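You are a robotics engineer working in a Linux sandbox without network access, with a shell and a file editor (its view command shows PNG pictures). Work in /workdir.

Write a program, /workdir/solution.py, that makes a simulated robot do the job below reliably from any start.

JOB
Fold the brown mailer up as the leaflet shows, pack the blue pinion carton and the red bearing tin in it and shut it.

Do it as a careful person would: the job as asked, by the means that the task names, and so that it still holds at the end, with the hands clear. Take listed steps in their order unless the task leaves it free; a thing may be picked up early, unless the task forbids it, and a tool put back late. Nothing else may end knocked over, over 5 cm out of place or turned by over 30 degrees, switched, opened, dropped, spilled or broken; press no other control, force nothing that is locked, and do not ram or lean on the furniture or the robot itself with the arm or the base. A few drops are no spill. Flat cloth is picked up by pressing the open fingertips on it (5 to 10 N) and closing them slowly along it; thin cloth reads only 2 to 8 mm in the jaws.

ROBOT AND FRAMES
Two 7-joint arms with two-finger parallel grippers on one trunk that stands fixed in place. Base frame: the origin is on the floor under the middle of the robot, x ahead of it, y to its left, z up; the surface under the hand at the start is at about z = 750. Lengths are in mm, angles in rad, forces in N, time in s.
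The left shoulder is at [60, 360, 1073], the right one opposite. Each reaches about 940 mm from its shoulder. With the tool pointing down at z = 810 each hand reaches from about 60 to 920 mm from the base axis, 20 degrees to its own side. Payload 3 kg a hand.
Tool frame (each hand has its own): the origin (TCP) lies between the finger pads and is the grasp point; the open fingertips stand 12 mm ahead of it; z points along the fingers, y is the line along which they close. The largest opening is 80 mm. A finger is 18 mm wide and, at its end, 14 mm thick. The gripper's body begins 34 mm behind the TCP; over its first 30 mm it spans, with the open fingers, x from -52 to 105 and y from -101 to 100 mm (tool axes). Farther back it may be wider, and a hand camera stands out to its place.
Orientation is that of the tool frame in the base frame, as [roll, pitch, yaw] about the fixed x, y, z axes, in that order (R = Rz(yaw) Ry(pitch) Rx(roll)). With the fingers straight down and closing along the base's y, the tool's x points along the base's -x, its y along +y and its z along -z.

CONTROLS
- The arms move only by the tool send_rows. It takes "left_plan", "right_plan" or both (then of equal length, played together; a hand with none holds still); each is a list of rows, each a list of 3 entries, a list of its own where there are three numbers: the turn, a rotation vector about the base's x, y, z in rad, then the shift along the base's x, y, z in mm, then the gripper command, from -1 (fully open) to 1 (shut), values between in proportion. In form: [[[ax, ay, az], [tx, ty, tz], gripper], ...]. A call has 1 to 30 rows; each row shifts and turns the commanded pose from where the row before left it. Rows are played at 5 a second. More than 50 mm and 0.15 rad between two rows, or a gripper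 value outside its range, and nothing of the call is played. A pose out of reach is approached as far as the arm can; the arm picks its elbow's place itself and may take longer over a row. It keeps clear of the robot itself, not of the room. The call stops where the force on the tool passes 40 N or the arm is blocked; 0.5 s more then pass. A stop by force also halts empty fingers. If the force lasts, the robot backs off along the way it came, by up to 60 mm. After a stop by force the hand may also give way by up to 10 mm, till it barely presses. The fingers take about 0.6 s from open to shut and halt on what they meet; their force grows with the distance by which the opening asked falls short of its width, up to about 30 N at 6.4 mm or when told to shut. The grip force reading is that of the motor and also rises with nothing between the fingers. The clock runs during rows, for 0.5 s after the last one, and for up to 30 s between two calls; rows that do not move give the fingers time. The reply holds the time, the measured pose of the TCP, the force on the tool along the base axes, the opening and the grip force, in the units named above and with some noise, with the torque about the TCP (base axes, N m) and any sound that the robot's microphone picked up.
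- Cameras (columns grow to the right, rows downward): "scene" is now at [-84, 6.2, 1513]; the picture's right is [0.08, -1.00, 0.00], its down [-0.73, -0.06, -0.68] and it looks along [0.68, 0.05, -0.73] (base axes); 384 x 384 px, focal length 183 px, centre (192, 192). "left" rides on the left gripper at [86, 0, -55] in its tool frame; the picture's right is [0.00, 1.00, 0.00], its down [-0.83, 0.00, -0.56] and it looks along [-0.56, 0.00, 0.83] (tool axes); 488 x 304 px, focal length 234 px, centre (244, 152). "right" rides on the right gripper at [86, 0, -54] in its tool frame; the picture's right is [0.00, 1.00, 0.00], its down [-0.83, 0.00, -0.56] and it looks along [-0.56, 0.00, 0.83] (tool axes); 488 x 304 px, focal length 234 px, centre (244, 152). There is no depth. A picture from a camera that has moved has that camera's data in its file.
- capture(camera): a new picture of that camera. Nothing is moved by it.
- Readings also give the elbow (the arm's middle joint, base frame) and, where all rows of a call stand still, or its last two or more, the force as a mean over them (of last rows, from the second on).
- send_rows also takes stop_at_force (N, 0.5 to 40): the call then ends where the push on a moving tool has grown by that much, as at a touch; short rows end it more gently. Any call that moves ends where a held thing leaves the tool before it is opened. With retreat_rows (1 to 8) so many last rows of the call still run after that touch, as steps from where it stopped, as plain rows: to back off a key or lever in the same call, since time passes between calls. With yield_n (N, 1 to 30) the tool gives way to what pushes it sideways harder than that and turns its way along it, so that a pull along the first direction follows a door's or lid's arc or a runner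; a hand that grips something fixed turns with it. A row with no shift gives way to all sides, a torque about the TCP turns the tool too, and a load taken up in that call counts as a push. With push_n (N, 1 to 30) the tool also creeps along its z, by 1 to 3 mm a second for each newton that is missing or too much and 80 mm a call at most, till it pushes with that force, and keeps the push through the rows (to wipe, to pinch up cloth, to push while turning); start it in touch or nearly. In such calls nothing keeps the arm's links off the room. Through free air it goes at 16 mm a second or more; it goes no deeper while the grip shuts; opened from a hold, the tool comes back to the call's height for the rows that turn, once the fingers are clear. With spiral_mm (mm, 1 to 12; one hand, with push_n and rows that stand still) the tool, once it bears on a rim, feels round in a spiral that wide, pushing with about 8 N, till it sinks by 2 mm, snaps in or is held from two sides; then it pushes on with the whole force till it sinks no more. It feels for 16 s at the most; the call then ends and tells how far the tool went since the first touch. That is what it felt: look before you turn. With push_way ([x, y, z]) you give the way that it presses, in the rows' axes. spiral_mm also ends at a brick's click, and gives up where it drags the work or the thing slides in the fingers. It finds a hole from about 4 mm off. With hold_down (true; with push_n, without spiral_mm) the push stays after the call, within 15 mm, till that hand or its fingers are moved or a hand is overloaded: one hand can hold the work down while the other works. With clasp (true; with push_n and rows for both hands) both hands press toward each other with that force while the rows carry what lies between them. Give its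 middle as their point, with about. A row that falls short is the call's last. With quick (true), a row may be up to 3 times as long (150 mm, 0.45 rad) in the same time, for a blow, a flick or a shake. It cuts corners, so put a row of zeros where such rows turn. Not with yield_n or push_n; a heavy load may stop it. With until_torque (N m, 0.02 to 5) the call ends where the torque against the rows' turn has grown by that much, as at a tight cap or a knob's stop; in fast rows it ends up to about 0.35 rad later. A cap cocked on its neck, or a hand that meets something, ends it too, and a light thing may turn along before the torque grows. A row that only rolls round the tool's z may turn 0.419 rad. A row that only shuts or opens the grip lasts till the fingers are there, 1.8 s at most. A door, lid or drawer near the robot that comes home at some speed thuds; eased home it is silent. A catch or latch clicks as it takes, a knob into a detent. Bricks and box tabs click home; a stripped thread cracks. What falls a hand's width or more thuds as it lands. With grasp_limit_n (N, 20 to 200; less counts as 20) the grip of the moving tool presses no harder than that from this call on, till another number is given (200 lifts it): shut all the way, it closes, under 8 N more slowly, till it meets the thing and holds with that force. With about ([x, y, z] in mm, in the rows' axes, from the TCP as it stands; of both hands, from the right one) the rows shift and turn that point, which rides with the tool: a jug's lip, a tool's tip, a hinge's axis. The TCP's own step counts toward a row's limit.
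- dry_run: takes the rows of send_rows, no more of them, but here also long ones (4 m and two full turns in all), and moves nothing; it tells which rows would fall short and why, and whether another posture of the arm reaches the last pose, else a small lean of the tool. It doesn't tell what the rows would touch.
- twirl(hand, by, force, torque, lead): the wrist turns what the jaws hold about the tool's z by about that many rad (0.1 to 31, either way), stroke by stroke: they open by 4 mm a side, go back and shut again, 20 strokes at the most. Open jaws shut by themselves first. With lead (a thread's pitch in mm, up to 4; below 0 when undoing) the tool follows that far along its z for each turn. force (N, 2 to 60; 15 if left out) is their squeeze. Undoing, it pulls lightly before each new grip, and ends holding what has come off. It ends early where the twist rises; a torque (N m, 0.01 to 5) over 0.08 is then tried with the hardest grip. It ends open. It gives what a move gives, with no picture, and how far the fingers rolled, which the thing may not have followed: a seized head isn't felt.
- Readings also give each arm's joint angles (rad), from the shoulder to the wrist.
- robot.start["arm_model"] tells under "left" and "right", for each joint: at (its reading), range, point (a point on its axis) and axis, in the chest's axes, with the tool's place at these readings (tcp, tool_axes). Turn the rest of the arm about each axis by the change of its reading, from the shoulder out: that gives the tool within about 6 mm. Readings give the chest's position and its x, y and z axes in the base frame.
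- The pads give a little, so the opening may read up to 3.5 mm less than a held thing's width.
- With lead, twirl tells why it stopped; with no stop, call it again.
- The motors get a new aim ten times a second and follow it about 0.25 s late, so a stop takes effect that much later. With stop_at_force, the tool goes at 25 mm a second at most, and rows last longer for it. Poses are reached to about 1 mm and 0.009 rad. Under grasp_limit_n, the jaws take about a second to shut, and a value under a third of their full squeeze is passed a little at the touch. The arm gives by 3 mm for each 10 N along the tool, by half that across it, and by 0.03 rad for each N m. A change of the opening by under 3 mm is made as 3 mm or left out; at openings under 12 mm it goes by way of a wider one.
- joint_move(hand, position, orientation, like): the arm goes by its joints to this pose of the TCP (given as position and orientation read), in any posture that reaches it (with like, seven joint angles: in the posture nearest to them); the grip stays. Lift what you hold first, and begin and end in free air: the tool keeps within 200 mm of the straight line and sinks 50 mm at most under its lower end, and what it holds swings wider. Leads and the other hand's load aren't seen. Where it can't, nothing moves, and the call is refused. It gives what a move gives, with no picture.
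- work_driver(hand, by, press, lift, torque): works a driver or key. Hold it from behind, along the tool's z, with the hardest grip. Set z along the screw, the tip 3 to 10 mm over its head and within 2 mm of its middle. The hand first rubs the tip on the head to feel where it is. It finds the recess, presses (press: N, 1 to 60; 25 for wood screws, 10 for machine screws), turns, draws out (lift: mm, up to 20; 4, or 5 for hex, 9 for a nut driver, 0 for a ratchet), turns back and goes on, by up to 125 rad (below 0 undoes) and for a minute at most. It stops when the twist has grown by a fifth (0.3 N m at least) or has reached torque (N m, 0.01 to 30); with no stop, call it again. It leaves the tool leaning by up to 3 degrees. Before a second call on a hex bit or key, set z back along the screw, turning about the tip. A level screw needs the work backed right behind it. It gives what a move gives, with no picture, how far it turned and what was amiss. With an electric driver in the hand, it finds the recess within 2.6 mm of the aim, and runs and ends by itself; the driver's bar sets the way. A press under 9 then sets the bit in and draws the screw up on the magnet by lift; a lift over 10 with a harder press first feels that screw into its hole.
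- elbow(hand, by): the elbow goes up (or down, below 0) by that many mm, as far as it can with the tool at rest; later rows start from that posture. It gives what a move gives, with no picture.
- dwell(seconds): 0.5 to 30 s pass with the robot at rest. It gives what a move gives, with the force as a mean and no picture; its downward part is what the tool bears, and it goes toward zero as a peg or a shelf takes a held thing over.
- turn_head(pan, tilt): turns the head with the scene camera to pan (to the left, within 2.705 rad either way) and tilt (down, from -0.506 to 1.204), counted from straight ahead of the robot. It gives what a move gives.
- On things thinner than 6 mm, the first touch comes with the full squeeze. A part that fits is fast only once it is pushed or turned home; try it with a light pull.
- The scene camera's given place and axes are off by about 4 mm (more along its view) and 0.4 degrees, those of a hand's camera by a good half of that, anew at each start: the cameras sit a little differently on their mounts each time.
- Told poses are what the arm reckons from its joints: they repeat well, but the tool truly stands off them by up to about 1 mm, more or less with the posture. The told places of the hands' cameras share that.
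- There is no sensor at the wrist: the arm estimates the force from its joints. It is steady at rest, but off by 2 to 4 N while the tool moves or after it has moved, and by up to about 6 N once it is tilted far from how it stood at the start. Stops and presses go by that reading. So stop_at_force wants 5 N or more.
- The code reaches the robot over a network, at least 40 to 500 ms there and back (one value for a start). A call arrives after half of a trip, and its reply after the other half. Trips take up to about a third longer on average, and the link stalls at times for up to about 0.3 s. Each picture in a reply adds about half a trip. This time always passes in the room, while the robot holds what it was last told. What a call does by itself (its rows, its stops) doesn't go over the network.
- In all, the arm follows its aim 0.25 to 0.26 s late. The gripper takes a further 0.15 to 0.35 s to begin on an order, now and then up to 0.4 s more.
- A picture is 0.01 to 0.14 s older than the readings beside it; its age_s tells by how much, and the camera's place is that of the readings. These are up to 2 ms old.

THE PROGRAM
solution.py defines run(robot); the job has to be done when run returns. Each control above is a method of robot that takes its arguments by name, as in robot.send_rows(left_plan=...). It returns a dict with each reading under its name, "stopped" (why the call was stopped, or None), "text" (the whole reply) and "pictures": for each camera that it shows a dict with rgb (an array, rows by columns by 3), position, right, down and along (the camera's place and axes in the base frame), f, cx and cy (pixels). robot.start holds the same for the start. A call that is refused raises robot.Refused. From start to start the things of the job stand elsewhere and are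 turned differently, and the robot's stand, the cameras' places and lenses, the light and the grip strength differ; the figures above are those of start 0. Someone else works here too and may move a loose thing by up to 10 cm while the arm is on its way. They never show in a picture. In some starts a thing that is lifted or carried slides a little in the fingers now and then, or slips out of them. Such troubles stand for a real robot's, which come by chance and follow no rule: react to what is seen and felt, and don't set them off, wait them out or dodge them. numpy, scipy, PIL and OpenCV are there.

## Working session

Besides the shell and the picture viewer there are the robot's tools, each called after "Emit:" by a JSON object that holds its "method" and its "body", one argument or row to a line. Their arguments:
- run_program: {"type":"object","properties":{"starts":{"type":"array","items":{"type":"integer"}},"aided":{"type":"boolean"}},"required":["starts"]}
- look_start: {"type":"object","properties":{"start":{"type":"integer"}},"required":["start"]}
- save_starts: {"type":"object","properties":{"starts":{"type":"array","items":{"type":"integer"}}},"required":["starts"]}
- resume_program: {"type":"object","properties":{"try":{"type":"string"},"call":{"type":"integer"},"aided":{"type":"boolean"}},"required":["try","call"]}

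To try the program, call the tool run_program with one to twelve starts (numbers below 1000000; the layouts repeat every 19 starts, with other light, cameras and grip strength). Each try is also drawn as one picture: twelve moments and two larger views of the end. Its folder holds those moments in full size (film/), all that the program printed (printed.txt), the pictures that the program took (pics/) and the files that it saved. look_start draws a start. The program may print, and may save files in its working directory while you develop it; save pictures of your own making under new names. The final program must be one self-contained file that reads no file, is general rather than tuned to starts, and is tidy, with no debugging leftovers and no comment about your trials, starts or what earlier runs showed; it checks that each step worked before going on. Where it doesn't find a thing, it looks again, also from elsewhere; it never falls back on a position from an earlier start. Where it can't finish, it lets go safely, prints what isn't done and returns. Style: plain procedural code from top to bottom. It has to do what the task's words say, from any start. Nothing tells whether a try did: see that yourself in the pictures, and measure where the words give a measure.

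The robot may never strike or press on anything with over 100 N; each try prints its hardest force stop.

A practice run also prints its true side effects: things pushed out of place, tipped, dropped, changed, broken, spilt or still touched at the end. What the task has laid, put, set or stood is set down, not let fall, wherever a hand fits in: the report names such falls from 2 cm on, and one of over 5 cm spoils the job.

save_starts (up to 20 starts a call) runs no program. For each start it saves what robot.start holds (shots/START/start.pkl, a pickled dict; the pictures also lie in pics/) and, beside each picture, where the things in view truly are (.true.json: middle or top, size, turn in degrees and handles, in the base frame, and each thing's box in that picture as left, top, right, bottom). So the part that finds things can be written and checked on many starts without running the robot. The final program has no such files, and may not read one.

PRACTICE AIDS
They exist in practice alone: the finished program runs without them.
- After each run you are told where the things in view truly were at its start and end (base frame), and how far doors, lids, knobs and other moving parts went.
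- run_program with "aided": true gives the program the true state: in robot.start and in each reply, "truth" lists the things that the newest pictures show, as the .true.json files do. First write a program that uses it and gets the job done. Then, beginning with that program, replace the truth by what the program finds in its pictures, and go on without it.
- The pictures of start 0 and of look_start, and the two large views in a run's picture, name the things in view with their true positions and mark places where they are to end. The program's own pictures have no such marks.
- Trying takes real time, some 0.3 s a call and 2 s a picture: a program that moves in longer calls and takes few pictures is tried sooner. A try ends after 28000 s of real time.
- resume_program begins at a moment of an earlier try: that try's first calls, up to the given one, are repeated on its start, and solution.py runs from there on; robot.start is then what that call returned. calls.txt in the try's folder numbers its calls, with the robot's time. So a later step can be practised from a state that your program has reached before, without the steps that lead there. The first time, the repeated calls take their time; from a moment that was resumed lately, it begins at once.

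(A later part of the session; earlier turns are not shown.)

Emit:
{"method": "run_program", "body": {
  "starts": [122,126,127,128,129,130,131,132],
  "aided": true
}}

```text
start 122: the program ran to its end; ended at 1343 s after 777 calls; force stops 2, the hardest at 40 N; side effects: none; picture: runs/053_start122/film.png
truly, at the start (base frame, mm): brown mailer middle [544.0, 1.0, 751.0], turned -70.0 degrees; blue pinion carton middle [703.0, 262.0, 759.0], turned 29.0 degrees; brown mailer inside top [548.0, 2.0, 753.0], turned -70.0 degrees; red bearing tin middle [700.0, -222.0, 758.0], turned -89.0 degrees; brown mailer right wall top middle [594.0, -139.0, 751.0], turned to -0.0 degrees (shut 90.0, open 0.0); brown mailer right inner wall middle [605.0, -170.0, 751.0], turned to -0.0 degrees (shut 90.0, open 0.0); brown mailer right front ear middle [503.0, -123.0, 751.0], turned to -0.0 degrees (shut 90.0, open 0.0); brown mailer right outer wall middle [583.0, -107.0, 751.0], turned to -0.0 degrees (shut 90.0, open 0.0); brown mailer left inner wall middle [483.0, 171.0, 751.0], turned to -0.0 degrees (shut 90.0, open 0.0); brown mailer left wall top middle [494.0, 140.0, 751.0], turned to -0.0 degrees (shut 90.0, open 0.0); brown mailer right back ear middle [655.0, -69.0, 751.0], turned to 0.0 degrees (shut 90.0, open 0.0); brown mailer front wall middle [467.0, -27.0, 751.0], turned to 0.0 degrees (shut 90.0, open 0.0); brown mailer left back ear middle [586.0, 124.0, 751.0], turned to 0.0 degrees (shut 90.0, open 0.0); brown mailer left outer wall middle [506.0, 108.0, 751.0], turned to -0.0 degrees (shut 90.0, open 0.0); yellow club t-shirt middle [661.0, 462.0, 802.0], its own corners (two of the hem, then the upper outer ends)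 [[781.0, 483.0, 805.0], [778.0, 418.0, 800.0], [691.0, 391.0, 801.0], [695.0, 534.0, 803.0]], the middle of its top edge [786.0, 462.0, 799.0], 27% lying open; brown mailer left lid wing middle [666.0, 144.0, 751.0], turned to 0.0 degrees (shut 90.0, open 0.0)
truly, at the end (base frame, mm): brown mailer right wall top middle [522.0, -83.0, 812.0], turned to 91.6 degrees (shut 90.0, open 0.0); brown mailer left wall top middle [504.0, 77.0, 812.0], turned to 90.9 degrees (shut 90.0, open 0.0); brown mailer right outer wall middle [522.0, -86.0, 782.0], turned to 89.5 degrees (shut 90.0, open 0.0); brown mailer right lid wing middle [522.0, -72.0, 788.0], turned to 96.3 degrees (shut 90.0, open 0.0); brown mailer left lid wing middle [506.0, 69.0, 788.0], turned to 89.0 degrees (shut 90.0, open 0.0); brown mailer left outer wall middle [503.0, 80.0, 782.0], turned to 89.5 degrees (shut 90.0, open 0.0); brown mailer right inner wall middle [522.0, -79.0, 783.0], turned to 87.7 degrees (shut 90.0, open 0.0); brown mailer left inner wall middle [504.0, 73.0, 783.0], turned to 88.4 degrees (shut 90.0, open 0.0); brown mailer lid middle [513.0, -3.0, 810.0], turned to 91.5 degrees (shut 90.0, open 0.0); brown mailer back wall middle [564.0, 3.0, 782.0], turned to 91.0 degrees (shut 90.0, open 0.0); brown mailer front wall middle [461.0, -9.0, 782.0], turned to 89.4 degrees (shut 90.0, open 0.0); instruction sheet middle [535.0, -400.0, 750.0], its own corners [[423.0, -338.0, 750.0], [438.0, -485.0, 750.0], [647.0, -463.0, 750.0], [632.0, -316.0, 750.0]], 100% lying open; yellow club t-shirt middle [661.0, 462.0, 802.0], its own corners (two of the hem, then the upper outer ends) [[781.0, 483.0, 805.0], [778.0, 418.0, 800.0], [691.0, 391.0, 801.0], [695.0, 534.0, 803.0]],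 the middle of its top edge [786.0, 462.0, 799.0], 27% lying open; folded yellow club t-shirt middle [679.0, 461.0, 760.0], turned -91.0 degrees
truly, parts that move: brown mailer right wall top turns from 90 (shut) to 0 (open) degrees: -0 at the start, -0.1 to 94.4 on the way, 91.6 at the end; brown mailer right inner wall turns from 90 (shut) to 0 (open) degrees: -0 at the start, -0.1 to 154.3 on the way, 87.7 at the end; brown mailer right front ear turns from 90 (shut) to 0 (open) degrees: -0 at the start, -0 to 151.8 on the way, 89.4 at the end; brown mailer right outer wall turns from 90 (shut) to 0 (open) degrees: -0 at the start, -0 to 90.5 on the way, 89.5 at the end; brown mailer left inner wall turns from 90 (shut) to 0 (open) degrees: -0 at the start, -0 to 154.2 on the way, 88.4 at the end; brown mailer left wall top turns from 90 (shut) to 0 (open) degrees: -0 at the start, -0 to 94.3 on the way, 90.9 at the end; brown mailer right back ear turns from 90 (shut) to 0 (open) degrees: 0 at the start, -0.2 to 157.5 on the way, 89.4 at the end; brown mailer front wall turns from 90 (shut) to 0 (open) degrees: 0 at the start, 0 to 129.8 on the way, 89.4 at the end
Trouble: injected.
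Trouble: injected.
Trouble: injected.
Trouble: injected.
Trouble: injected.
Trouble: injected.
Trouble: injected.
Trouble: injected.
Trouble: injected.
Trouble: injected.
Trouble: injected.
The mailer is folded, packed and shut.

start 126: the program ran to its end; ended at 1351 s after 773 calls; force stops 5, the hardest at 48 N; side effects: none; picture: runs/053_start126/film.png
truly, at the start (base frame, mm): brown mailer middle [439.0, -45.0, 751.0], turned -79.0 degrees; blue pinion carton middle [525.0, 243.0, 759.0], turned -1.0 degrees; brown mailer inside top [443.0, -44.0, 753.0], turned -79.0 degrees; red bearing tin middle [568.0, -238.0, 758.0], turned -78.0 degrees; yellow club t-shirt middle [511.0, 412.0, 802.0], its own corners (two of the hem, then the upper outer ends) [[631.0, 433.0, 805.0], [628.0, 368.0, 800.0], [541.0, 341.0, 801.0], [545.0, 484.0, 803.0]], the middle of its top edge [636.0, 412.0, 799.0], 27% lying open; folded yellow club t-shirt middle [531.0, 419.0, 781.0], turned -89.0 degrees; folded yellow club t-shirt middle [529.0, 411.0, 760.0], turned -91.0 degrees; brown mailer left lid wing middle [580.0, 79.0, 751.0], turned to 0.0 degrees (shut 90.0, open 0.0); brown mailer left back ear middle [498.0, 71.0, 751.0], turned to 0.0 degrees (shut 90.0, open 0.0); brown mailer left inner wall middle [404.0, 133.0, 751.0], turned to -0.0 degrees (shut 90.0, open 0.0); brown mailer right back ear middle [538.0, -130.0, 751.0], turned to 0.0 degrees (shut 90.0, open 0.0); brown mailer right lid wing middle [616.0, -106.0, 751.0], turned to 0.0 degrees (shut 90.0, open 0.0); brown mailer right inner wall middle [473.0, -222.0, 751.0], turned to -0.0 degrees (shut 90.0, open 0.0); brown mailer right outer wall middle [461.0, -157.0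, 751.0], turned to -0.0 degrees (shut 90.0, open 0.0); brown mailer left outer wall middle [417.0, 67.0, 751.0], turned to -0.0 degrees (shut 90.0, open 0.0); brown mailer lid middle [598.0, -14.0, 751.0], turned to -0.0 degrees (shut 90.0, open 0.0)
truly, at the end (base frame, mm): brown mailer middle [484.0, -45.0, 751.0], turned -84.0 degrees; blue pinion carton middle [486.0, -16.0, 762.0], turned 5.0 degrees; brown mailer inside top [488.0, -44.0, 753.0], turned -84.0 degrees; red bearing tin middle [487.0, -71.0, 761.0], turned -161.0 degrees; brown mailer tuck flap middle [499.0, -43.0, 919.0], turned to 67.4 degrees (shut 90.0, open 0.0); brown mailer left lid wing middle [501.0, 32.0, 860.0], turned to 83.5 degrees (shut 90.0, open 0.0); brown mailer lid middle [530.0, -40.0, 862.0], turned to 5.9 degrees (shut 90.0, open 0.0); brown mailer right lid wing middle [515.0, -115.0, 860.0], turned to 89.1 degrees (shut 90.0, open 0.0); brown mailer left wall top middle [477.0, 35.0, 813.0], turned to 88.7 degrees (shut 90.0, open 0.0); brown mailer right wall top middle [492.0, -125.0, 812.0], turned to 91.3 degrees (shut 90.0, open 0.0); brown mailer left outer wall middle [476.0, 38.0, 782.0], turned to 89.5 degrees (shut 90.0, open 0.0); brown mailer left inner wall middle [477.0, 31.0, 783.0], turned to 90.6 degrees (shut 90.0, open 0.0); brown mailer front wall middle [433.0, -50.0, 782.0], turned to 89.7 degrees (shut 90.0, open 0.0); brown mailer left front ear middle [448.0, 32.0, 781.0], turned to 89.4 degrees (shut 90.0, open 0.0); brown mailer right inner wall middle [492.0, -121.0, 783.0], turned to 88.0 degrees (shut 90.0, open 0.0); brown mailer back wall middle [535.0, -40.0, 782.0], turned to 90.2 degrees (shut 90.0, open 0.0)
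truly, parts that move: brown mailer left lid wing turns from 90 (shut) to 0 (open) degrees: 0 at the start, -1.1 to 159.4 on the way, 83.5 at the end; brown mailer left back ear turns from 90 (shut) to 0 (open) degrees: 0 at the start, 0 to 158.9 on the way, 89.5 at the end; brown mailer left inner wall turns from 90 (shut) to 0 (open) degrees: -0 at the start, -0 to 154.3 on the way, 90.6 at the end; brown mailer right back ear turns from 90 (shut) to 0 (open) degrees: 0 at the start, -0.1 to 157.7 on the way, 89.5 at the end; brown mailer right lid wing turns from 90 (shut) to 0 (open) degrees: 0 at the start, -2.1 to 156.8 on the way, 89.1 at the end; brown mailer right inner wall turns from 90 (shut) to 0 (open) degrees: -0 at the start, -0 to 154.3 on the way, 88 at the end; brown mailer right outer wall turns from 90 (shut) to 0 (open) degrees: -0 at the start, -0.1 to 90.5 on the way, 89.5 at the end; brown mailer left outer wall turns from 90 (shut) to 0 (open) degrees: -0 at the start, -0 to 90.5 on the way, 89.5 at the end
Trouble: injected.
Trouble: injected.
Trouble: injected.
Trouble: injected.
Trouble: injected.
Trouble: injected.
Trouble: injected.
Trouble: injected.
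Trouble: injected.
Trouble: injected.
Trouble: the hold on the box was lost before the tuck was in.
Trouble: injected.
Trouble: the hold on the box was lost before the tuck was in.
Trouble: the hold on the box was lost before the tuck was in.
Not done: shutting the lid.

start 127: the program ran to its end; ended at 1618 s after 835 calls; force stops 2, the hardest at 46 N; side effects: none; picture: runs/053_start127/film.png
truly, at the start (base frame, mm): brown mailer middle [474.0, -69.0, 751.0], turned -83.0 degrees; blue pinion carton middle [568.0, 216.0, 759.0], turned -15.0 degrees; brown mailer inside top [478.0, -68.0, 753.0], turned -83.0 degrees; red bearing tin middle [614.0, -249.0, 758.0], turned -67.0 degrees; brown mailer right wall top middle [492.0, -216.0, 751.0], turned to -0.0 degrees (shut 90.0, open 0.0); brown mailer right inner wall middle [497.0, -248.0, 751.0], turned to -0.0 degrees (shut 90.0, open 0.0); brown mailer right outer wall middle [488.0, -182.0, 751.0], turned to -0.0 degrees (shut 90.0, open 0.0); brown mailer right front ear middle [407.0, -181.0, 751.0], turned to -0.0 degrees (shut 90.0, open 0.0); brown mailer right back ear middle [567.0, -160.0, 751.0], turned to 0.0 degrees (shut 90.0, open 0.0); yellow club t-shirt middle [561.0, 412.0, 802.0], its own corners (two of the hem, then the upper outer ends) [[681.0, 433.0, 805.0], [678.0, 368.0, 800.0], [591.0, 341.0, 801.0], [595.0, 484.0, 803.0]], the middle of its top edge [686.0, 412.0, 799.0], 27% lying open; brown mailer front wall middle [393.0, -79.0, 751.0], turned to 0.0 degrees (shut 90.0, open 0.0); folded yellow club t-shirt middle [581.0, 419.0, 781.0], turned -89.0 degrees; brown mailer left inner wall middle [451.0, 110.0, 751.0], turned to -0.0 degrees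 (shut 90.0, open 0.0); brown mailer back wall middle [555.0, -59.0, 751.0], turned to -0.0 degrees (shut 90.0, open 0.0); brown mailer right lid wing middle [647.0, -142.0, 751.0], turned to 0.0 degrees (shut 90.0, open 0.0); folded yellow club t-shirt middle [579.0, 411.0, 760.0], turned -91.0 degrees
truly, at the end (base frame, mm): brown mailer right wall top middle [501.0, -146.0, 813.0], turned to 88.4 degrees (shut 90.0, open 0.0); brown mailer left wall top middle [482.0, 13.0, 813.0], turned to 88.6 degrees (shut 90.0, open 0.0); brown mailer right outer wall middle [501.0, -149.0, 782.0], turned to 89.5 degrees (shut 90.0, open 0.0); brown mailer right lid wing middle [501.0, -135.0, 788.0], turned to 96.3 degrees (shut 90.0, open 0.0); brown mailer left outer wall middle [481.0, 16.0, 782.0], turned to 89.5 degrees (shut 90.0, open 0.0); brown mailer left lid wing middle [484.0, 4.0, 788.0], turned to 92.0 degrees (shut 90.0, open 0.0); brown mailer right inner wall middle [500.0, -142.0, 783.0], turned to 90.9 degrees (shut 90.0, open 0.0); brown mailer left inner wall middle [482.0, 9.0, 783.0], turned to 90.7 degrees (shut 90.0, open 0.0); brown mailer lid middle [492.0, -66.0, 810.0], turned to 91.5 degrees (shut 90.0, open 0.0); brown mailer back wall middle [542.0, -60.0, 782.0], turned to 90.9 degrees (shut 90.0, open 0.0); brown mailer front wall middle [440.0, -73.0, 782.0], turned to 89.5 degrees (shut 90.0, open 0.0); instruction sheet middle [435.0, -450.0, 750.0], its own corners [[323.0, -387.0, 750.0], [338.0, -535.0, 750.0], [547.0, -513.0, 750.0], [532.0, -366.0, 750.0]], 100% lying open; yellow club t-shirt middle [561.0, 412.0, 802.0], its own corners (two of the hem, then the upper outer ends) [[681.0, 433.0, 805.0], [678.0, 368.0, 800.0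], [591.0, 341.0, 801.0], [595.0, 484.0, 803.0]], the middle of its top edge [686.0, 412.0, 799.0], 27% lying open; folded yellow club t-shirt middle [579.0, 411.0, 760.0], turned -91.0 degrees; parts scale middle [715.0, -550.0, 759.0], turned -90.0 degrees
truly, parts that move: brown mailer right wall top turns from 90 (shut) to 0 (open) degrees: -0 at the start, -0.1 to 94.1 on the way, 88.4 at the end; brown mailer right inner wall turns from 90 (shut) to 0 (open) degrees: -0 at the start, -0.1 to 154.3 on the way, 90.9 at the end; brown mailer right outer wall turns from 90 (shut) to 0 (open) degrees: -0 at the start, -0 to 90.5 on the way, 89.5 at the end; brown mailer right front ear turns from 90 (shut) to 0 (open) degrees: -0 at the start, -0 to 152 on the way, 89.4 at the end; brown mailer right back ear turns from 90 (shut) to 0 (open) degrees: 0 at the start, 0 to 156.9 on the way, 89.4 at the end; brown mailer front wall turns from 90 (shut) to 0 (open) degrees: 0 at the start, 0 to 129.6 on the way, 89.5 at the end; brown mailer left inner wall turns from 90 (shut) to 0 (open) degrees: -0 at the start, -0 to 154.2 on the way, 90.7 at the end; brown mailer back wall turns from 90 (shut) to 0 (open) degrees: -0 at the start, -0 to 130.5 on the way, 90.9 at the end
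Trouble: injected.
Trouble: injected.
Trouble: injected.
Trouble: injected.
Trouble: injected.
Trouble: injected.
Trouble: injected.
Trouble: injected.
Trouble: injected.
Trouble: injected.
Trouble: injected.
Trouble: the hold on the box was lost before the tuck was in.
Trouble: the lid does not stay shut with its tuck inside.
The mailer is folded, packed and shut.

start 128: the program ran to its end; ended at 1106 s after 667 calls; force stops 1, the hardest at 40 N; side effects: none; picture: runs/053_start128/film.png
truly, at the start (base frame, mm): brown mailer middle [470.0, 34.0, 751.0], turned -114.0 degrees; blue pinion carton middle [681.0, 210.0, 759.0], turned 5.0 degrees; brown mailer inside top [474.0, 32.0, 753.0], turned -114.0 degrees; red bearing tin middle [623.0, -252.0, 758.0], turned -63.0 degrees; yellow club t-shirt middle [611.0, 412.0, 802.0], its own corners (two of the hem, then the upper outer ends) [[731.0, 433.0, 805.0], [728.0, 368.0, 800.0], [641.0, 341.0, 801.0], [645.0, 484.0, 803.0]], the middle of its top edge [736.0, 412.0, 799.0], 27% lying open; brown mailer right back ear middle [501.0, -93.0, 751.0], turned to 0.0 degrees (shut 90.0, open 0.0); brown mailer right lid wing middle [579.0, -119.0, 751.0], turned to 0.0 degrees (shut 90.0, open 0.0); folded yellow club t-shirt middle [629.0, 411.0, 760.0], turned -91.0 degrees; brown mailer right inner wall middle [396.0, -131.0, 751.0], turned to -0.0 degrees (shut 90.0, open 0.0); brown mailer right wall top middle [409.0, -101.0, 751.0], turned to -0.0 degrees (shut 90.0, open 0.0); brown mailer right outer wall middle [423.0, -70.0, 751.0], turned to -0.0 degrees (shut 90.0, open 0.0); brown mailer left inner wall middle [544.0, 198.0, 751.0], turned to -0.0 degrees (shut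 90.0, open 0.0); brown mailer left wall top middle [531.0, 168.0, 751.0], turned to -0.0 degrees (shut 90.0, open 0.0); brown mailer back wall middle [545.0, 0.0, 751.0], turned to -0.0 degrees (shut 90.0, open 0.0); brown mailer lid middle [618.0, -33.0, 751.0], turned to -0.0 degrees (shut 90.0, open 0.0); brown mailer left outer wall middle [517.0, 138.0, 751.0], turned to -0.0 degrees (shut 90.0, open 0.0)
truly, at the end (base frame, mm): brown mailer middle [478.0, -57.0, 751.0], turned -85.0 degrees; brown mailer left wall top middle [472.0, 23.0, 812.0], turned to 90.8 degrees (shut 90.0, open 0.0); brown mailer right wall top middle [485.0, -137.0, 812.0], turned to 91.4 degrees (shut 90.0, open 0.0); brown mailer left lid wing middle [474.0, 14.0, 788.0], turned to 91.5 degrees (shut 90.0, open 0.0); brown mailer left outer wall middle [472.0, 26.0, 782.0], turned to 89.5 degrees (shut 90.0, open 0.0); brown mailer right outer wall middle [485.0, -140.0, 782.0], turned to 89.5 degrees (shut 90.0, open 0.0); brown mailer right lid wing middle [486.0, -127.0, 788.0], turned to 93.8 degrees (shut 90.0, open 0.0); brown mailer left inner wall middle [472.0, 19.0, 783.0], turned to 88.5 degrees (shut 90.0, open 0.0); brown mailer right inner wall middle [485.0, -133.0, 783.0], turned to 87.9 degrees (shut 90.0, open 0.0); brown mailer lid middle [479.0, -57.0, 810.0], turned to 91.5 degrees (shut 90.0, open 0.0); brown mailer back wall middle [529.0, -53.0, 782.0], turned to 91.0 degrees (shut 90.0, open 0.0); brown mailer front wall middle [427.0, -61.0, 782.0], turned to 89.4 degrees (shut 90.0, open 0.0); instruction sheet middle [485.0, -450.0, 750.0], its own corners [[373.0, -387.0, 750.0], [388.0, -535.0, 750.0], [597.0, -513.0, 750.0], [582.0, -366.0, 750.0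]], 100% lying open; yellow club t-shirt middle [611.0, 412.0, 802.0], its own corners (two of the hem, then the upper outer ends) [[731.0, 433.0, 805.0], [728.0, 368.0, 800.0], [641.0, 341.0, 801.0], [645.0, 484.0, 803.0]], the middle of its top edge [736.0, 412.0, 799.0], 27% lying open; folded yellow club t-shirt middle [629.0, 411.0, 760.0], turned -91.0 degrees
truly, parts that move: brown mailer right back ear turns from 90 (shut) to 0 (open) degrees: 0 at the start, 0 to 156.3 on the way, 89.5 at the end; brown mailer right lid wing turns from 90 (shut) to 0 (open) degrees: 0 at the start, -5.2 to 165.4 on the way, 93.8 at the end; brown mailer right inner wall turns from 90 (shut) to 0 (open) degrees: -0 at the start, -0.1 to 154.2 on the way, 87.9 at the end; brown mailer right wall top turns from 90 (shut) to 0 (open) degrees: -0 at the start, -0.1 to 93.4 on the way, 91.4 at the end; brown mailer right outer wall turns from 90 (shut) to 0 (open) degrees: -0 at the start, -0.2 to 90.5 on the way, 89.5 at the end; brown mailer left inner wall turns from 90 (shut) to 0 (open) degrees: -0 at the start, -0 to 154.3 on the way, 88.5 at the end; brown mailer left wall top turns from 90 (shut) to 0 (open) degrees: -0 at the start, -0 to 94.1 on the way, 90.8 at the end; brown mailer back wall turns from 90 (shut) to 0 (open) degrees: -0 at the start, -0 to 131.7 on the way, 91 at the end
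Trouble: injected.
Trouble: injected.
Trouble: injected.
Trouble: injected.
Trouble: injected.
Trouble: injected.
Trouble: injected.
Trouble: injected.
Trouble: injected.
Trouble: injected.
Trouble: injected.
The mailer is folded, packed and shut.

start 129: the program ran to its end; ended at 1547 s after 750 calls; force stops 0; side effects: none; picture: runs/053_start129/film.png
truly, at the start (base frame, mm): brown mailer middle [512.0, 77.0, 751.0], turned -108.0 degrees; blue pinion carton middle [643.0, 332.0, 759.0], turned 18.0 degrees; brown mailer inside top [516.0, 76.0, 753.0], turned -108.0 degrees; red bearing tin middle [667.0, -140.0, 758.0], turned -75.0 degrees; brown mailer left inner wall middle [567.0, 249.0, 751.0], turned to -0.0 degrees (shut 90.0, open 0.0); brown mailer left front ear middle [466.0, 199.0, 751.0], turned to -0.0 degrees (shut 90.0, open 0.0); brown mailer left wall top middle [557.0, 218.0, 751.0], turned to -0.0 degrees (shut 90.0, open 0.0); brown mailer right inner wall middle [457.0, -96.0, 751.0], turned to -0.0 degrees (shut 90.0, open 0.0); yellow club t-shirt middle [611.0, 512.0, 802.0], its own corners (two of the hem, then the upper outer ends) [[731.0, 533.0, 805.0], [728.0, 468.0, 800.0], [641.0, 441.0, 801.0], [645.0, 584.0, 803.0]], the middle of its top edge [736.0, 512.0, 799.0], 27% lying open; brown mailer right wall top middle [467.0, -64.0, 751.0], turned to -0.0 degrees (shut 90.0, open 0.0); brown mailer left outer wall middle [547.0, 185.0, 751.0], turned to -0.0 degrees (shut 90.0, open 0.0); brown mailer right back ear middle [558.0, -45.0, 751.0], turned to 0.0 degrees (shut 90.0, open 0.0); brown mailer right outer wall middle [478.0, -32.0, 751.0], turned to -0.0 degrees (shut 90.0, open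 0.0); folded yellow club t-shirt middle [631.0, 519.0, 781.0], turned -89.0 degrees; brown mailer right lid wing middle [639.0, -62.0, 751.0], turned to 0.0 degrees (shut 90.0, open 0.0); folded yellow club t-shirt middle [629.0, 511.0, 760.0], turned -91.0 degrees
truly, at the end (base frame, mm): brown mailer right wall top middle [508.0, -34.0, 813.0], turned to 88.0 degrees (shut 90.0, open 0.0); brown mailer left wall top middle [505.0, 127.0, 813.0], turned to 88.4 degrees (shut 90.0, open 0.0); brown mailer right outer wall middle [508.0, -37.0, 782.0], turned to 89.5 degrees (shut 90.0, open 0.0); brown mailer left outer wall middle [505.0, 130.0, 782.0], turned to 89.5 degrees (shut 90.0, open 0.0); brown mailer right lid wing middle [509.0, -23.0, 788.0], turned to 95.7 degrees (shut 90.0, open 0.0); brown mailer left lid wing middle [506.0, 116.0, 788.0], turned to 96.8 degrees (shut 90.0, open 0.0); brown mailer right inner wall middle [508.0, -30.0, 783.0], turned to 91.3 degrees (shut 90.0, open 0.0); brown mailer left inner wall middle [505.0, 123.0, 783.0], turned to 90.9 degrees (shut 90.0, open 0.0); brown mailer lid middle [507.0, 47.0, 810.0], turned to 91.5 degrees (shut 90.0, open 0.0); brown mailer back wall middle [557.0, 48.0, 782.0], turned to 90.9 degrees (shut 90.0, open 0.0); brown mailer front wall middle [454.0, 46.0, 782.0], turned to 89.4 degrees (shut 90.0, open 0.0); instruction sheet middle [485.0, -350.0, 750.0], its own corners [[373.0, -287.0, 750.0], [388.0, -435.0, 750.0], [597.0, -413.0, 750.0], [582.0, -266.0, 750.0]], 100% lying open; yellow club t-shirt middle [611.0, 512.0, 802.0], its own corners (two of the hem, then the upper outer ends) [[731.0, 533.0, 805.0], [728.0, 468.0, 800.0], [641.0, 441.0, 801.0], [645.0, 584.0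, 803.0]], the middle of its top edge [736.0, 512.0, 799.0], 27% lying open; folded yellow club t-shirt middle [629.0, 511.0, 760.0], turned -91.0 degrees
truly, parts that move: brown mailer left inner wall turns from 90 (shut) to 0 (open) degrees: -0 at the start, -0 to 154.2 on the way, 90.9 at the end; brown mailer left front ear turns from 90 (shut) to 0 (open) degrees: -0 at the start, -0 to 152.2 on the way, 89.4 at the end; brown mailer left wall top turns from 90 (shut) to 0 (open) degrees: -0 at the start, -0 to 94.3 on the way, 88.4 at the end; brown mailer right inner wall turns from 90 (shut) to 0 (open) degrees: -0 at the start, -0 to 154.3 on the way, 91.3 at the end; brown mailer right wall top turns from 90 (shut) to 0 (open) degrees: -0 at the start, -0 to 92.9 on the way, 88 at the end; brown mailer left outer wall turns from 90 (shut) to 0 (open) degrees: -0 at the start, -0 to 90.5 on the way, 89.5 at the end; brown mailer right back ear turns from 90 (shut) to 0 (open) degrees: 0 at the start, 0 to 157 on the way, 89.4 at the end; brown mailer right outer wall turns from 90 (shut) to 0 (open) degrees: -0 at the start, -0 to 90.5 on the way, 89.5 at the end
Trouble: injected.
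Trouble: injected.
Trouble: injected.
Trouble: injected.
Trouble: injected.
Trouble: injected.
Trouble: injected.
Trouble: injected.
Trouble: injected.
Trouble: injected.
Trouble: injected.
The mailer is folded, packed and shut.

start 130: the program ran to its end; ended at 1309 s after 806 calls; force stops 0; side effects: none; picture: runs/053_start130/film.png
truly, at the start (base frame, mm): brown mailer middle [558.0, -18.0, 751.0], turned -102.0 degrees; blue pinion carton middle [628.0, 243.0, 759.0], turned 1.0 degrees; brown mailer inside top [562.0, -19.0, 753.0], turned -102.0 degrees; red bearing tin middle [671.0, -253.0, 758.0], turned -74.0 degrees; brown mailer left inner wall middle [596.0, 158.0, 751.0], turned to -0.0 degrees (shut 90.0, open 0.0); yellow club t-shirt middle [611.0, 412.0, 802.0], its own corners (two of the hem, then the upper outer ends) [[731.0, 433.0, 805.0], [728.0, 368.0, 800.0], [641.0, 341.0, 801.0], [645.0, 484.0, 803.0]], the middle of its top edge [736.0, 412.0, 799.0], 27% lying open; brown mailer left wall top middle [589.0, 126.0, 751.0], turned to -0.0 degrees (shut 90.0, open 0.0); brown mailer right inner wall middle [519.0, -195.0, 751.0], turned to -0.0 degrees (shut 90.0, open 0.0); brown mailer right wall top middle [526.0, -163.0, 751.0], turned to -0.0 degrees (shut 90.0, open 0.0); brown mailer left outer wall middle [582.0, 93.0, 751.0], turned to -0.0 degrees (shut 90.0, open 0.0); brown mailer right outer wall middle [533.0, -130.0, 751.0], turned to -0.0 degrees (shut 90.0, open 0.0); brown mailer right back ear middle [615.0, -136.0, 751.0], turned to 0.0 degrees (shut 90.0, open 0.0); brown mailer left front ear middle [501.0, 99.0, 751.0], turned to -0.0 degrees (shut 90.0, open 0.0); folded yellow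 club t-shirt middle [631.0, 419.0, 781.0], turned -89.0 degrees; folded yellow club t-shirt middle [629.0, 411.0, 760.0], turned -91.0 degrees; brown mailer right front ear middle [457.0, -101.0, 751.0], turned to -0.0 degrees (shut 90.0, open 0.0)
truly, at the end (base frame, mm): brown mailer right wall top middle [514.0, -130.0, 812.0], turned to 91.7 degrees (shut 90.0, open 0.0); brown mailer left wall top middle [507.0, 30.0, 812.0], turned to 91.2 degrees (shut 90.0, open 0.0); brown mailer right outer wall middle [514.0, -133.0, 782.0], turned to 89.5 degrees (shut 90.0, open 0.0); brown mailer right lid wing middle [515.0, -120.0, 788.0], turned to 94.9 degrees (shut 90.0, open 0.0); brown mailer left outer wall middle [507.0, 34.0, 782.0], turned to 89.5 degrees (shut 90.0, open 0.0); brown mailer left lid wing middle [509.0, 22.0, 788.0], turned to 91.9 degrees (shut 90.0, open 0.0); brown mailer right inner wall middle [514.0, -126.0, 783.0], turned to 87.6 degrees (shut 90.0, open 0.0); brown mailer left inner wall middle [507.0, 27.0, 783.0], turned to 88.1 degrees (shut 90.0, open 0.0); brown mailer lid middle [511.0, -50.0, 810.0], turned to 91.5 degrees (shut 90.0, open 0.0); brown mailer back wall middle [561.0, -47.0, 782.0], turned to 91.0 degrees (shut 90.0, open 0.0); brown mailer front wall middle [458.0, -52.0, 782.0], turned to 89.3 degrees (shut 90.0, open 0.0); instruction sheet middle [485.0, -450.0, 750.0], its own corners [[373.0, -387.0, 750.0], [388.0, -535.0, 750.0], [597.0, -513.0, 750.0], [582.0, -366.0, 750.0]], 100% lying open; yellow club t-shirt middle [611.0, 412.0, 802.0], its own corners (two of the hem, then the upper outer ends) [[731.0, 433.0, 805.0], [728.0, 368.0, 800.0], [641.0, 341.0, 801.0], [645.0, 484.0, 803.0]], the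 middle of its top edge [736.0, 412.0, 799.0], 27% lying open; folded yellow club t-shirt middle [629.0, 411.0, 760.0], turned -91.0 degrees
truly, parts that move: brown mailer left inner wall turns from 90 (shut) to 0 (open) degrees: -0 at the start, -0.6 to 154.3 on the way, 88.1 at the end; brown mailer left wall top turns from 90 (shut) to 0 (open) degrees: -0 at the start, -0.4 to 94.1 on the way, 91.2 at the end; brown mailer right inner wall turns from 90 (shut) to 0 (open) degrees: -0 at the start, -0 to 154.3 on the way, 87.6 at the end; brown mailer right wall top turns from 90 (shut) to 0 (open) degrees: -0 at the start, -0 to 94.2 on the way, 91.7 at the end; brown mailer left outer wall turns from 90 (shut) to 0 (open) degrees: -0 at the start, -0 to 90.5 on the way, 89.5 at the end; brown mailer right outer wall turns from 90 (shut) to 0 (open) degrees: -0 at the start, -0 to 90.5 on the way, 89.5 at the end; brown mailer right back ear turns from 90 (shut) to 0 (open) degrees: 0 at the start, 0 to 154 on the way, 89.4 at the end; brown mailer left front ear turns from 90 (shut) to 0 (open) degrees: -0 at the start, -0 to 150.8 on the way, 89.4 at the end
Trouble: injected.
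Trouble: injected.
Trouble: injected.
Trouble: injected.
Trouble: injected.
Trouble: injected.
Trouble: injected.
Trouble: injected.
Trouble: injected.
Trouble: the red bearing tin could not be put into the box.
Trouble: injected.
Trouble: injected.
The mailer is folded, packed and shut.

start 131: the program ran to its end; ended at 1272 s after 716 calls; force stops 0; side effects: none; picture: runs/053_start131/film.png
truly, at the start (base frame, mm): brown mailer middle [412.0, -20.0, 751.0], turned -104.0 degrees; blue pinion carton middle [569.0, 203.0, 759.0], turned 21.0 degrees; brown mailer inside top [416.0, -21.0, 753.0], turned -104.0 degrees; red bearing tin middle [556.0, -254.0, 758.0], turned -90.0 degrees; yellow club t-shirt middle [511.0, 412.0, 802.0], its own corners (two of the hem, then the upper outer ends) [[631.0, 433.0, 805.0], [628.0, 368.0, 800.0], [541.0, 341.0, 801.0], [545.0, 484.0, 803.0]], the middle of its top edge [636.0, 412.0, 799.0], 27% lying open; brown mailer right back ear middle [465.0, -139.0, 751.0], turned to 0.0 degrees (shut 90.0, open 0.0); brown mailer right lid wing middle [547.0, -151.0, 751.0], turned to 0.0 degrees (shut 90.0, open 0.0); folded yellow club t-shirt middle [529.0, 411.0, 760.0], turned -91.0 degrees; brown mailer right wall top middle [376.0, -163.0, 751.0], turned to -0.0 degrees (shut 90.0, open 0.0); brown mailer right inner wall middle [368.0, -195.0, 751.0], turned to -0.0 degrees (shut 90.0, open 0.0); brown mailer right outer wall middle [384.0, -130.0, 751.0], turned to -0.0 degrees (shut 90.0, open 0.0); brown mailer back wall middle [492.0, -40.0, 751.0], turned to -0.0 degrees (shut 90.0, open 0.0); brown mailer left inner wall middle [456.0, 156.0, 751.0], turned to -0.0 degrees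 (shut 90.0, open 0.0); brown mailer lid middle [569.0, -59.0, 751.0], turned to -0.0 degrees (shut 90.0, open 0.0); brown mailer right front ear middle [309.0, -99.0, 751.0], turned to -0.0 degrees (shut 90.0, open 0.0); brown mailer left wall top middle [448.0, 124.0, 751.0], turned to -0.0 degrees (shut 90.0, open 0.0)
truly, at the end (base frame, mm): brown mailer left wall top middle [467.0, 9.0, 813.0], turned to 88.4 degrees (shut 90.0, open 0.0); brown mailer right wall top middle [474.0, -152.0, 813.0], turned to 88.0 degrees (shut 90.0, open 0.0); brown mailer left outer wall middle [467.0, 12.0, 782.0], turned to 89.5 degrees (shut 90.0, open 0.0); brown mailer left lid wing middle [469.0, -2.0, 788.0], turned to 96.0 degrees (shut 90.0, open 0.0); brown mailer right outer wall middle [474.0, -155.0, 782.0], turned to 89.5 degrees (shut 90.0, open 0.0); brown mailer left inner wall middle [467.0, 5.0, 783.0], turned to 90.9 degrees (shut 90.0, open 0.0); brown mailer right lid wing middle [475.0, -141.0, 788.0], turned to 97.1 degrees (shut 90.0, open 0.0); brown mailer right inner wall middle [474.0, -148.0, 783.0], turned to 91.3 degrees (shut 90.0, open 0.0); brown mailer lid middle [471.0, -71.0, 810.0], turned to 91.5 degrees (shut 90.0, open 0.0); brown mailer back wall middle [521.0, -69.0, 782.0], turned to 91.0 degrees (shut 90.0, open 0.0); brown mailer front wall middle [418.0, -74.0, 782.0], turned to 89.4 degrees (shut 90.0, open 0.0); instruction sheet middle [385.0, -450.0, 750.0], its own corners [[273.0, -387.0, 750.0], [288.0, -535.0, 750.0], [497.0, -513.0, 750.0], [482.0, -366.0, 750.0]], 100% lying open; yellow club t-shirt middle [511.0, 412.0, 802.0], its own corners (two of the hem, then the upper outer ends) [[631.0, 433.0, 805.0], [628.0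, 368.0, 800.0], [541.0, 341.0, 801.0], [545.0, 484.0, 803.0]], the middle of its top edge [636.0, 412.0, 799.0], 27% lying open; folded yellow club t-shirt middle [529.0, 411.0, 760.0], turned -91.0 degrees; mailer leaflet middle [870.0, 68.0, 883.0], turned -81.0 degrees; parts scale middle [665.0, -550.0, 759.0], turned -90.0 degrees
truly, parts that move: brown mailer right back ear turns from 90 (shut) to 0 (open) degrees: 0 at the start, -0.1 to 153.9 on the way, 89.4 at the end; brown mailer right lid wing turns from 90 (shut) to 0 (open) degrees: 0 at the start, -5.5 to 164.8 on the way, 97.1 at the end; brown mailer right wall top turns from 90 (shut) to 0 (open) degrees: -0 at the start, -0 to 93 on the way, 88 at the end; brown mailer right inner wall turns from 90 (shut) to 0 (open) degrees: -0 at the start, -0 to 154.3 on the way, 91.3 at the end; brown mailer right outer wall turns from 90 (shut) to 0 (open) degrees: -0 at the start, -0.1 to 90.5 on the way, 89.5 at the end; brown mailer back wall turns from 90 (shut) to 0 (open) degrees: -0 at the start, -0 to 131.8 on the way, 91 at the end; brown mailer left inner wall turns from 90 (shut) to 0 (open) degrees: -0 at the start, -0 to 154.3 on the way, 90.9 at the end; brown mailer lid turns from 90 (shut) to 0 (open) degrees: -0 at the start, -83.8 to 91.5 on the way, 91.5 at the end
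Trouble: injected.
Trouble: injected.
Trouble: injected.
Trouble: injected.
Trouble: injected.
Trouble: injected.
Trouble: injected.
Trouble: injected.
Trouble: injected.
Trouble: injected.
Trouble: injected.
The mailer is folded, packed and shut.

start 132: the program ran to its end; ended at 1073 s after 647 calls; force stops 0; side effects: none; picture: runs/053_start132/film.png
truly, at the start (base frame, mm): brown mailer middle [423.0, 59.0, 751.0], turned -79.0 degrees; blue pinion carton middle [590.0, 242.0, 759.0], turned 0.0 degrees; brown mailer inside top [427.0, 59.0, 753.0], turned -79.0 degrees; red bearing tin middle [617.0, -259.0, 758.0], turned -68.0 degrees; brown mailer left lid wing middle [566.0, 181.0, 751.0], turned to 0.0 degrees (shut 90.0, open 0.0); yellow club t-shirt middle [561.0, 412.0, 802.0], its own corners (two of the hem, then the upper outer ends) [[681.0, 433.0, 805.0], [678.0, 368.0, 800.0], [591.0, 342.0, 801.0], [595.0, 484.0, 803.0]], the middle of its top edge [686.0, 412.0, 799.0], 27% lying open; brown mailer left back ear middle [484.0, 174.0, 751.0], turned to 0.0 degrees (shut 90.0, open 0.0); folded yellow club t-shirt middle [581.0, 419.0, 781.0], turned -89.0 degrees; brown mailer lid middle [583.0, 89.0, 751.0], turned to -0.0 degrees (shut 90.0, open 0.0); folded yellow club t-shirt middle [579.0, 411.0, 760.0], turned -91.0 degrees; brown mailer tuck flap middle [658.0, 103.0, 751.0], turned to -0.0 degrees (shut 90.0, open 0.0); brown mailer right lid wing middle [600.0, -4.0, 751.0], turned to 0.0 degrees (shut 90.0, open 0.0); brown mailer back wall middle [504.0, 74.0, 751.0], turned to -0.0 degrees (shut 90.0, open 0.0); brown mailer left inner wall middle [390.0, 236.0, 751.0], turned to -0.0 degrees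 (shut 90.0, open 0.0); brown mailer left outer wall middle [402.0, 171.0, 751.0], turned to -0.0 degrees (shut 90.0, open 0.0); brown mailer right back ear middle [521.0, -27.0, 751.0], turned to 0.0 degrees (shut 90.0, open 0.0)
truly, at the end (base frame, mm): brown mailer left wall top middle [462.0, 32.0, 812.0], turned to 91.3 degrees (shut 90.0, open 0.0); brown mailer right wall top middle [476.0, -128.0, 812.0], turned to 91.3 degrees (shut 90.0, open 0.0); brown mailer left lid wing middle [464.0, 24.0, 788.0], turned to 89.8 degrees (shut 90.0, open 0.0); brown mailer left outer wall middle [462.0, 35.0, 782.0], turned to 89.5 degrees (shut 90.0, open 0.0); brown mailer right outer wall middle [476.0, -132.0, 782.0], turned to 89.5 degrees (shut 90.0, open 0.0); brown mailer right lid wing middle [476.0, -119.0, 788.0], turned to 92.6 degrees (shut 90.0, open 0.0); brown mailer left inner wall middle [463.0, 28.0, 783.0], turned to 88.0 degrees (shut 90.0, open 0.0); brown mailer right inner wall middle [475.0, -125.0, 783.0], turned to 88.1 degrees (shut 90.0, open 0.0); brown mailer lid middle [469.0, -48.0, 810.0], turned to 91.4 degrees (shut 90.0, open 0.0); brown mailer back wall middle [520.0, -44.0, 782.0], turned to 91.0 degrees (shut 90.0, open 0.0); brown mailer front wall middle [417.0, -53.0, 782.0], turned to 89.4 degrees (shut 90.0, open 0.0); instruction sheet middle [435.0, -450.0, 750.0], its own corners [[323.0, -387.0, 750.0], [338.0, -535.0, 750.0], [547.0, -513.0, 750.0], [532.0, -365.0, 750.0]], 100% lying open; yellow club t-shirt middle [561.0, 412.0, 802.0], its own corners (two of the hem, then the upper outer ends) [[681.0, 433.0, 805.0], [678.0, 368.0, 800.0], [591.0, 342.0, 801.0], [595.0, 484.0, 803.0]], the middle of its top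 edge [686.0, 412.0, 799.0], 27% lying open; folded yellow club t-shirt middle [579.0, 411.0, 760.0], turned -91.0 degrees; parts scale middle [715.0, -550.0, 759.0], turned -90.0 degrees
truly, parts that move: brown mailer left lid wing turns from 90 (shut) to 0 (open) degrees: 0 at the start, -0.6 to 158.3 on the way, 89.8 at the end; brown mailer left back ear turns from 90 (shut) to 0 (open) degrees: 0 at the start, 0 to 158.6 on the way, 89.4 at the end; brown mailer lid turns from 90 (shut) to 0 (open) degrees: -0 at the start, -83.2 to 91.5 on the way, 91.4 at the end; brown mailer tuck flap turns from 90 (shut) to 0 (open) degrees: -0 at the start, -6 to 129.9 on the way, 88.1 at the end; brown mailer right lid wing turns from 90 (shut) to 0 (open) degrees: 0 at the start, -1.6 to 162.8 on the way, 92.6 at the end; brown mailer back wall turns from 90 (shut) to 0 (open) degrees: -0 at the start, -0 to 131.3 on the way, 91 at the end; brown mailer left inner wall turns from 90 (shut) to 0 (open) degrees: -0 at the start, -0.4 to 154.2 on the way, 88 at the end; brown mailer left outer wall turns from 90 (shut) to 0 (open) degrees: -0 at the start, -0 to 90.5 on the way, 89.5 at the end
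Trouble: injected.
Trouble: injected.
Trouble: injected.
Trouble: injected.
Trouble: injected.
Trouble: injected.
Trouble: injected.
Trouble: injected.
Trouble: injected.
Trouble: injected.
Trouble: injected.
The mailer is folded, packed and shut.
```

```bash
cd /workdir; ls; cat dev/tl.sh; cat dev/sum.sh; wc -l src/*.py
```

```text
__pycache__
dev
m.png
m2.png
m3.png
pics
rect.py
runs
shots
solution.py
src
start0
t1.py
t2.py
#!/bin/bash
# tl.sh RUN START: compact log of the lid steps
sed -E 's/ [lr][fb]e=[0-9+-]+//g; s/ [lr][OTIw]=[0-9+-]+//g; s/ q[-0-9.,]+//; s/ [FB]=(89|9[01]) / /g; s/ [FB]=(89|9[01]) / /g; s/the force on the tool passed its limit at//; s/\(the readings[^|]*//' /workdir/runs/$(printf %03d $1)_start$2/log.txt | grep -v "\.J t\|let_go t\|^$" | cut -c1-${W:-120}
#!/bin/bash
# sum.sh RUN 'pattern' starts...
cd /workdir; r=$(printf %03d $1); p="$2"; shift 2
for d in ${@:-$(ls -d runs/${r}_start* | sed 's/.*start//')}; do echo "--- $d"; grep -E "$p" runs/${r}_start$d/log.txt | cut -c1-${W:-200}; done
  167 src/a_head.py
  271 src/b_move.py
  289 src/c_see.py
  908 src/d_steps.py
  122 src/hook.py
   80 src/mock.py
 1837 total
```

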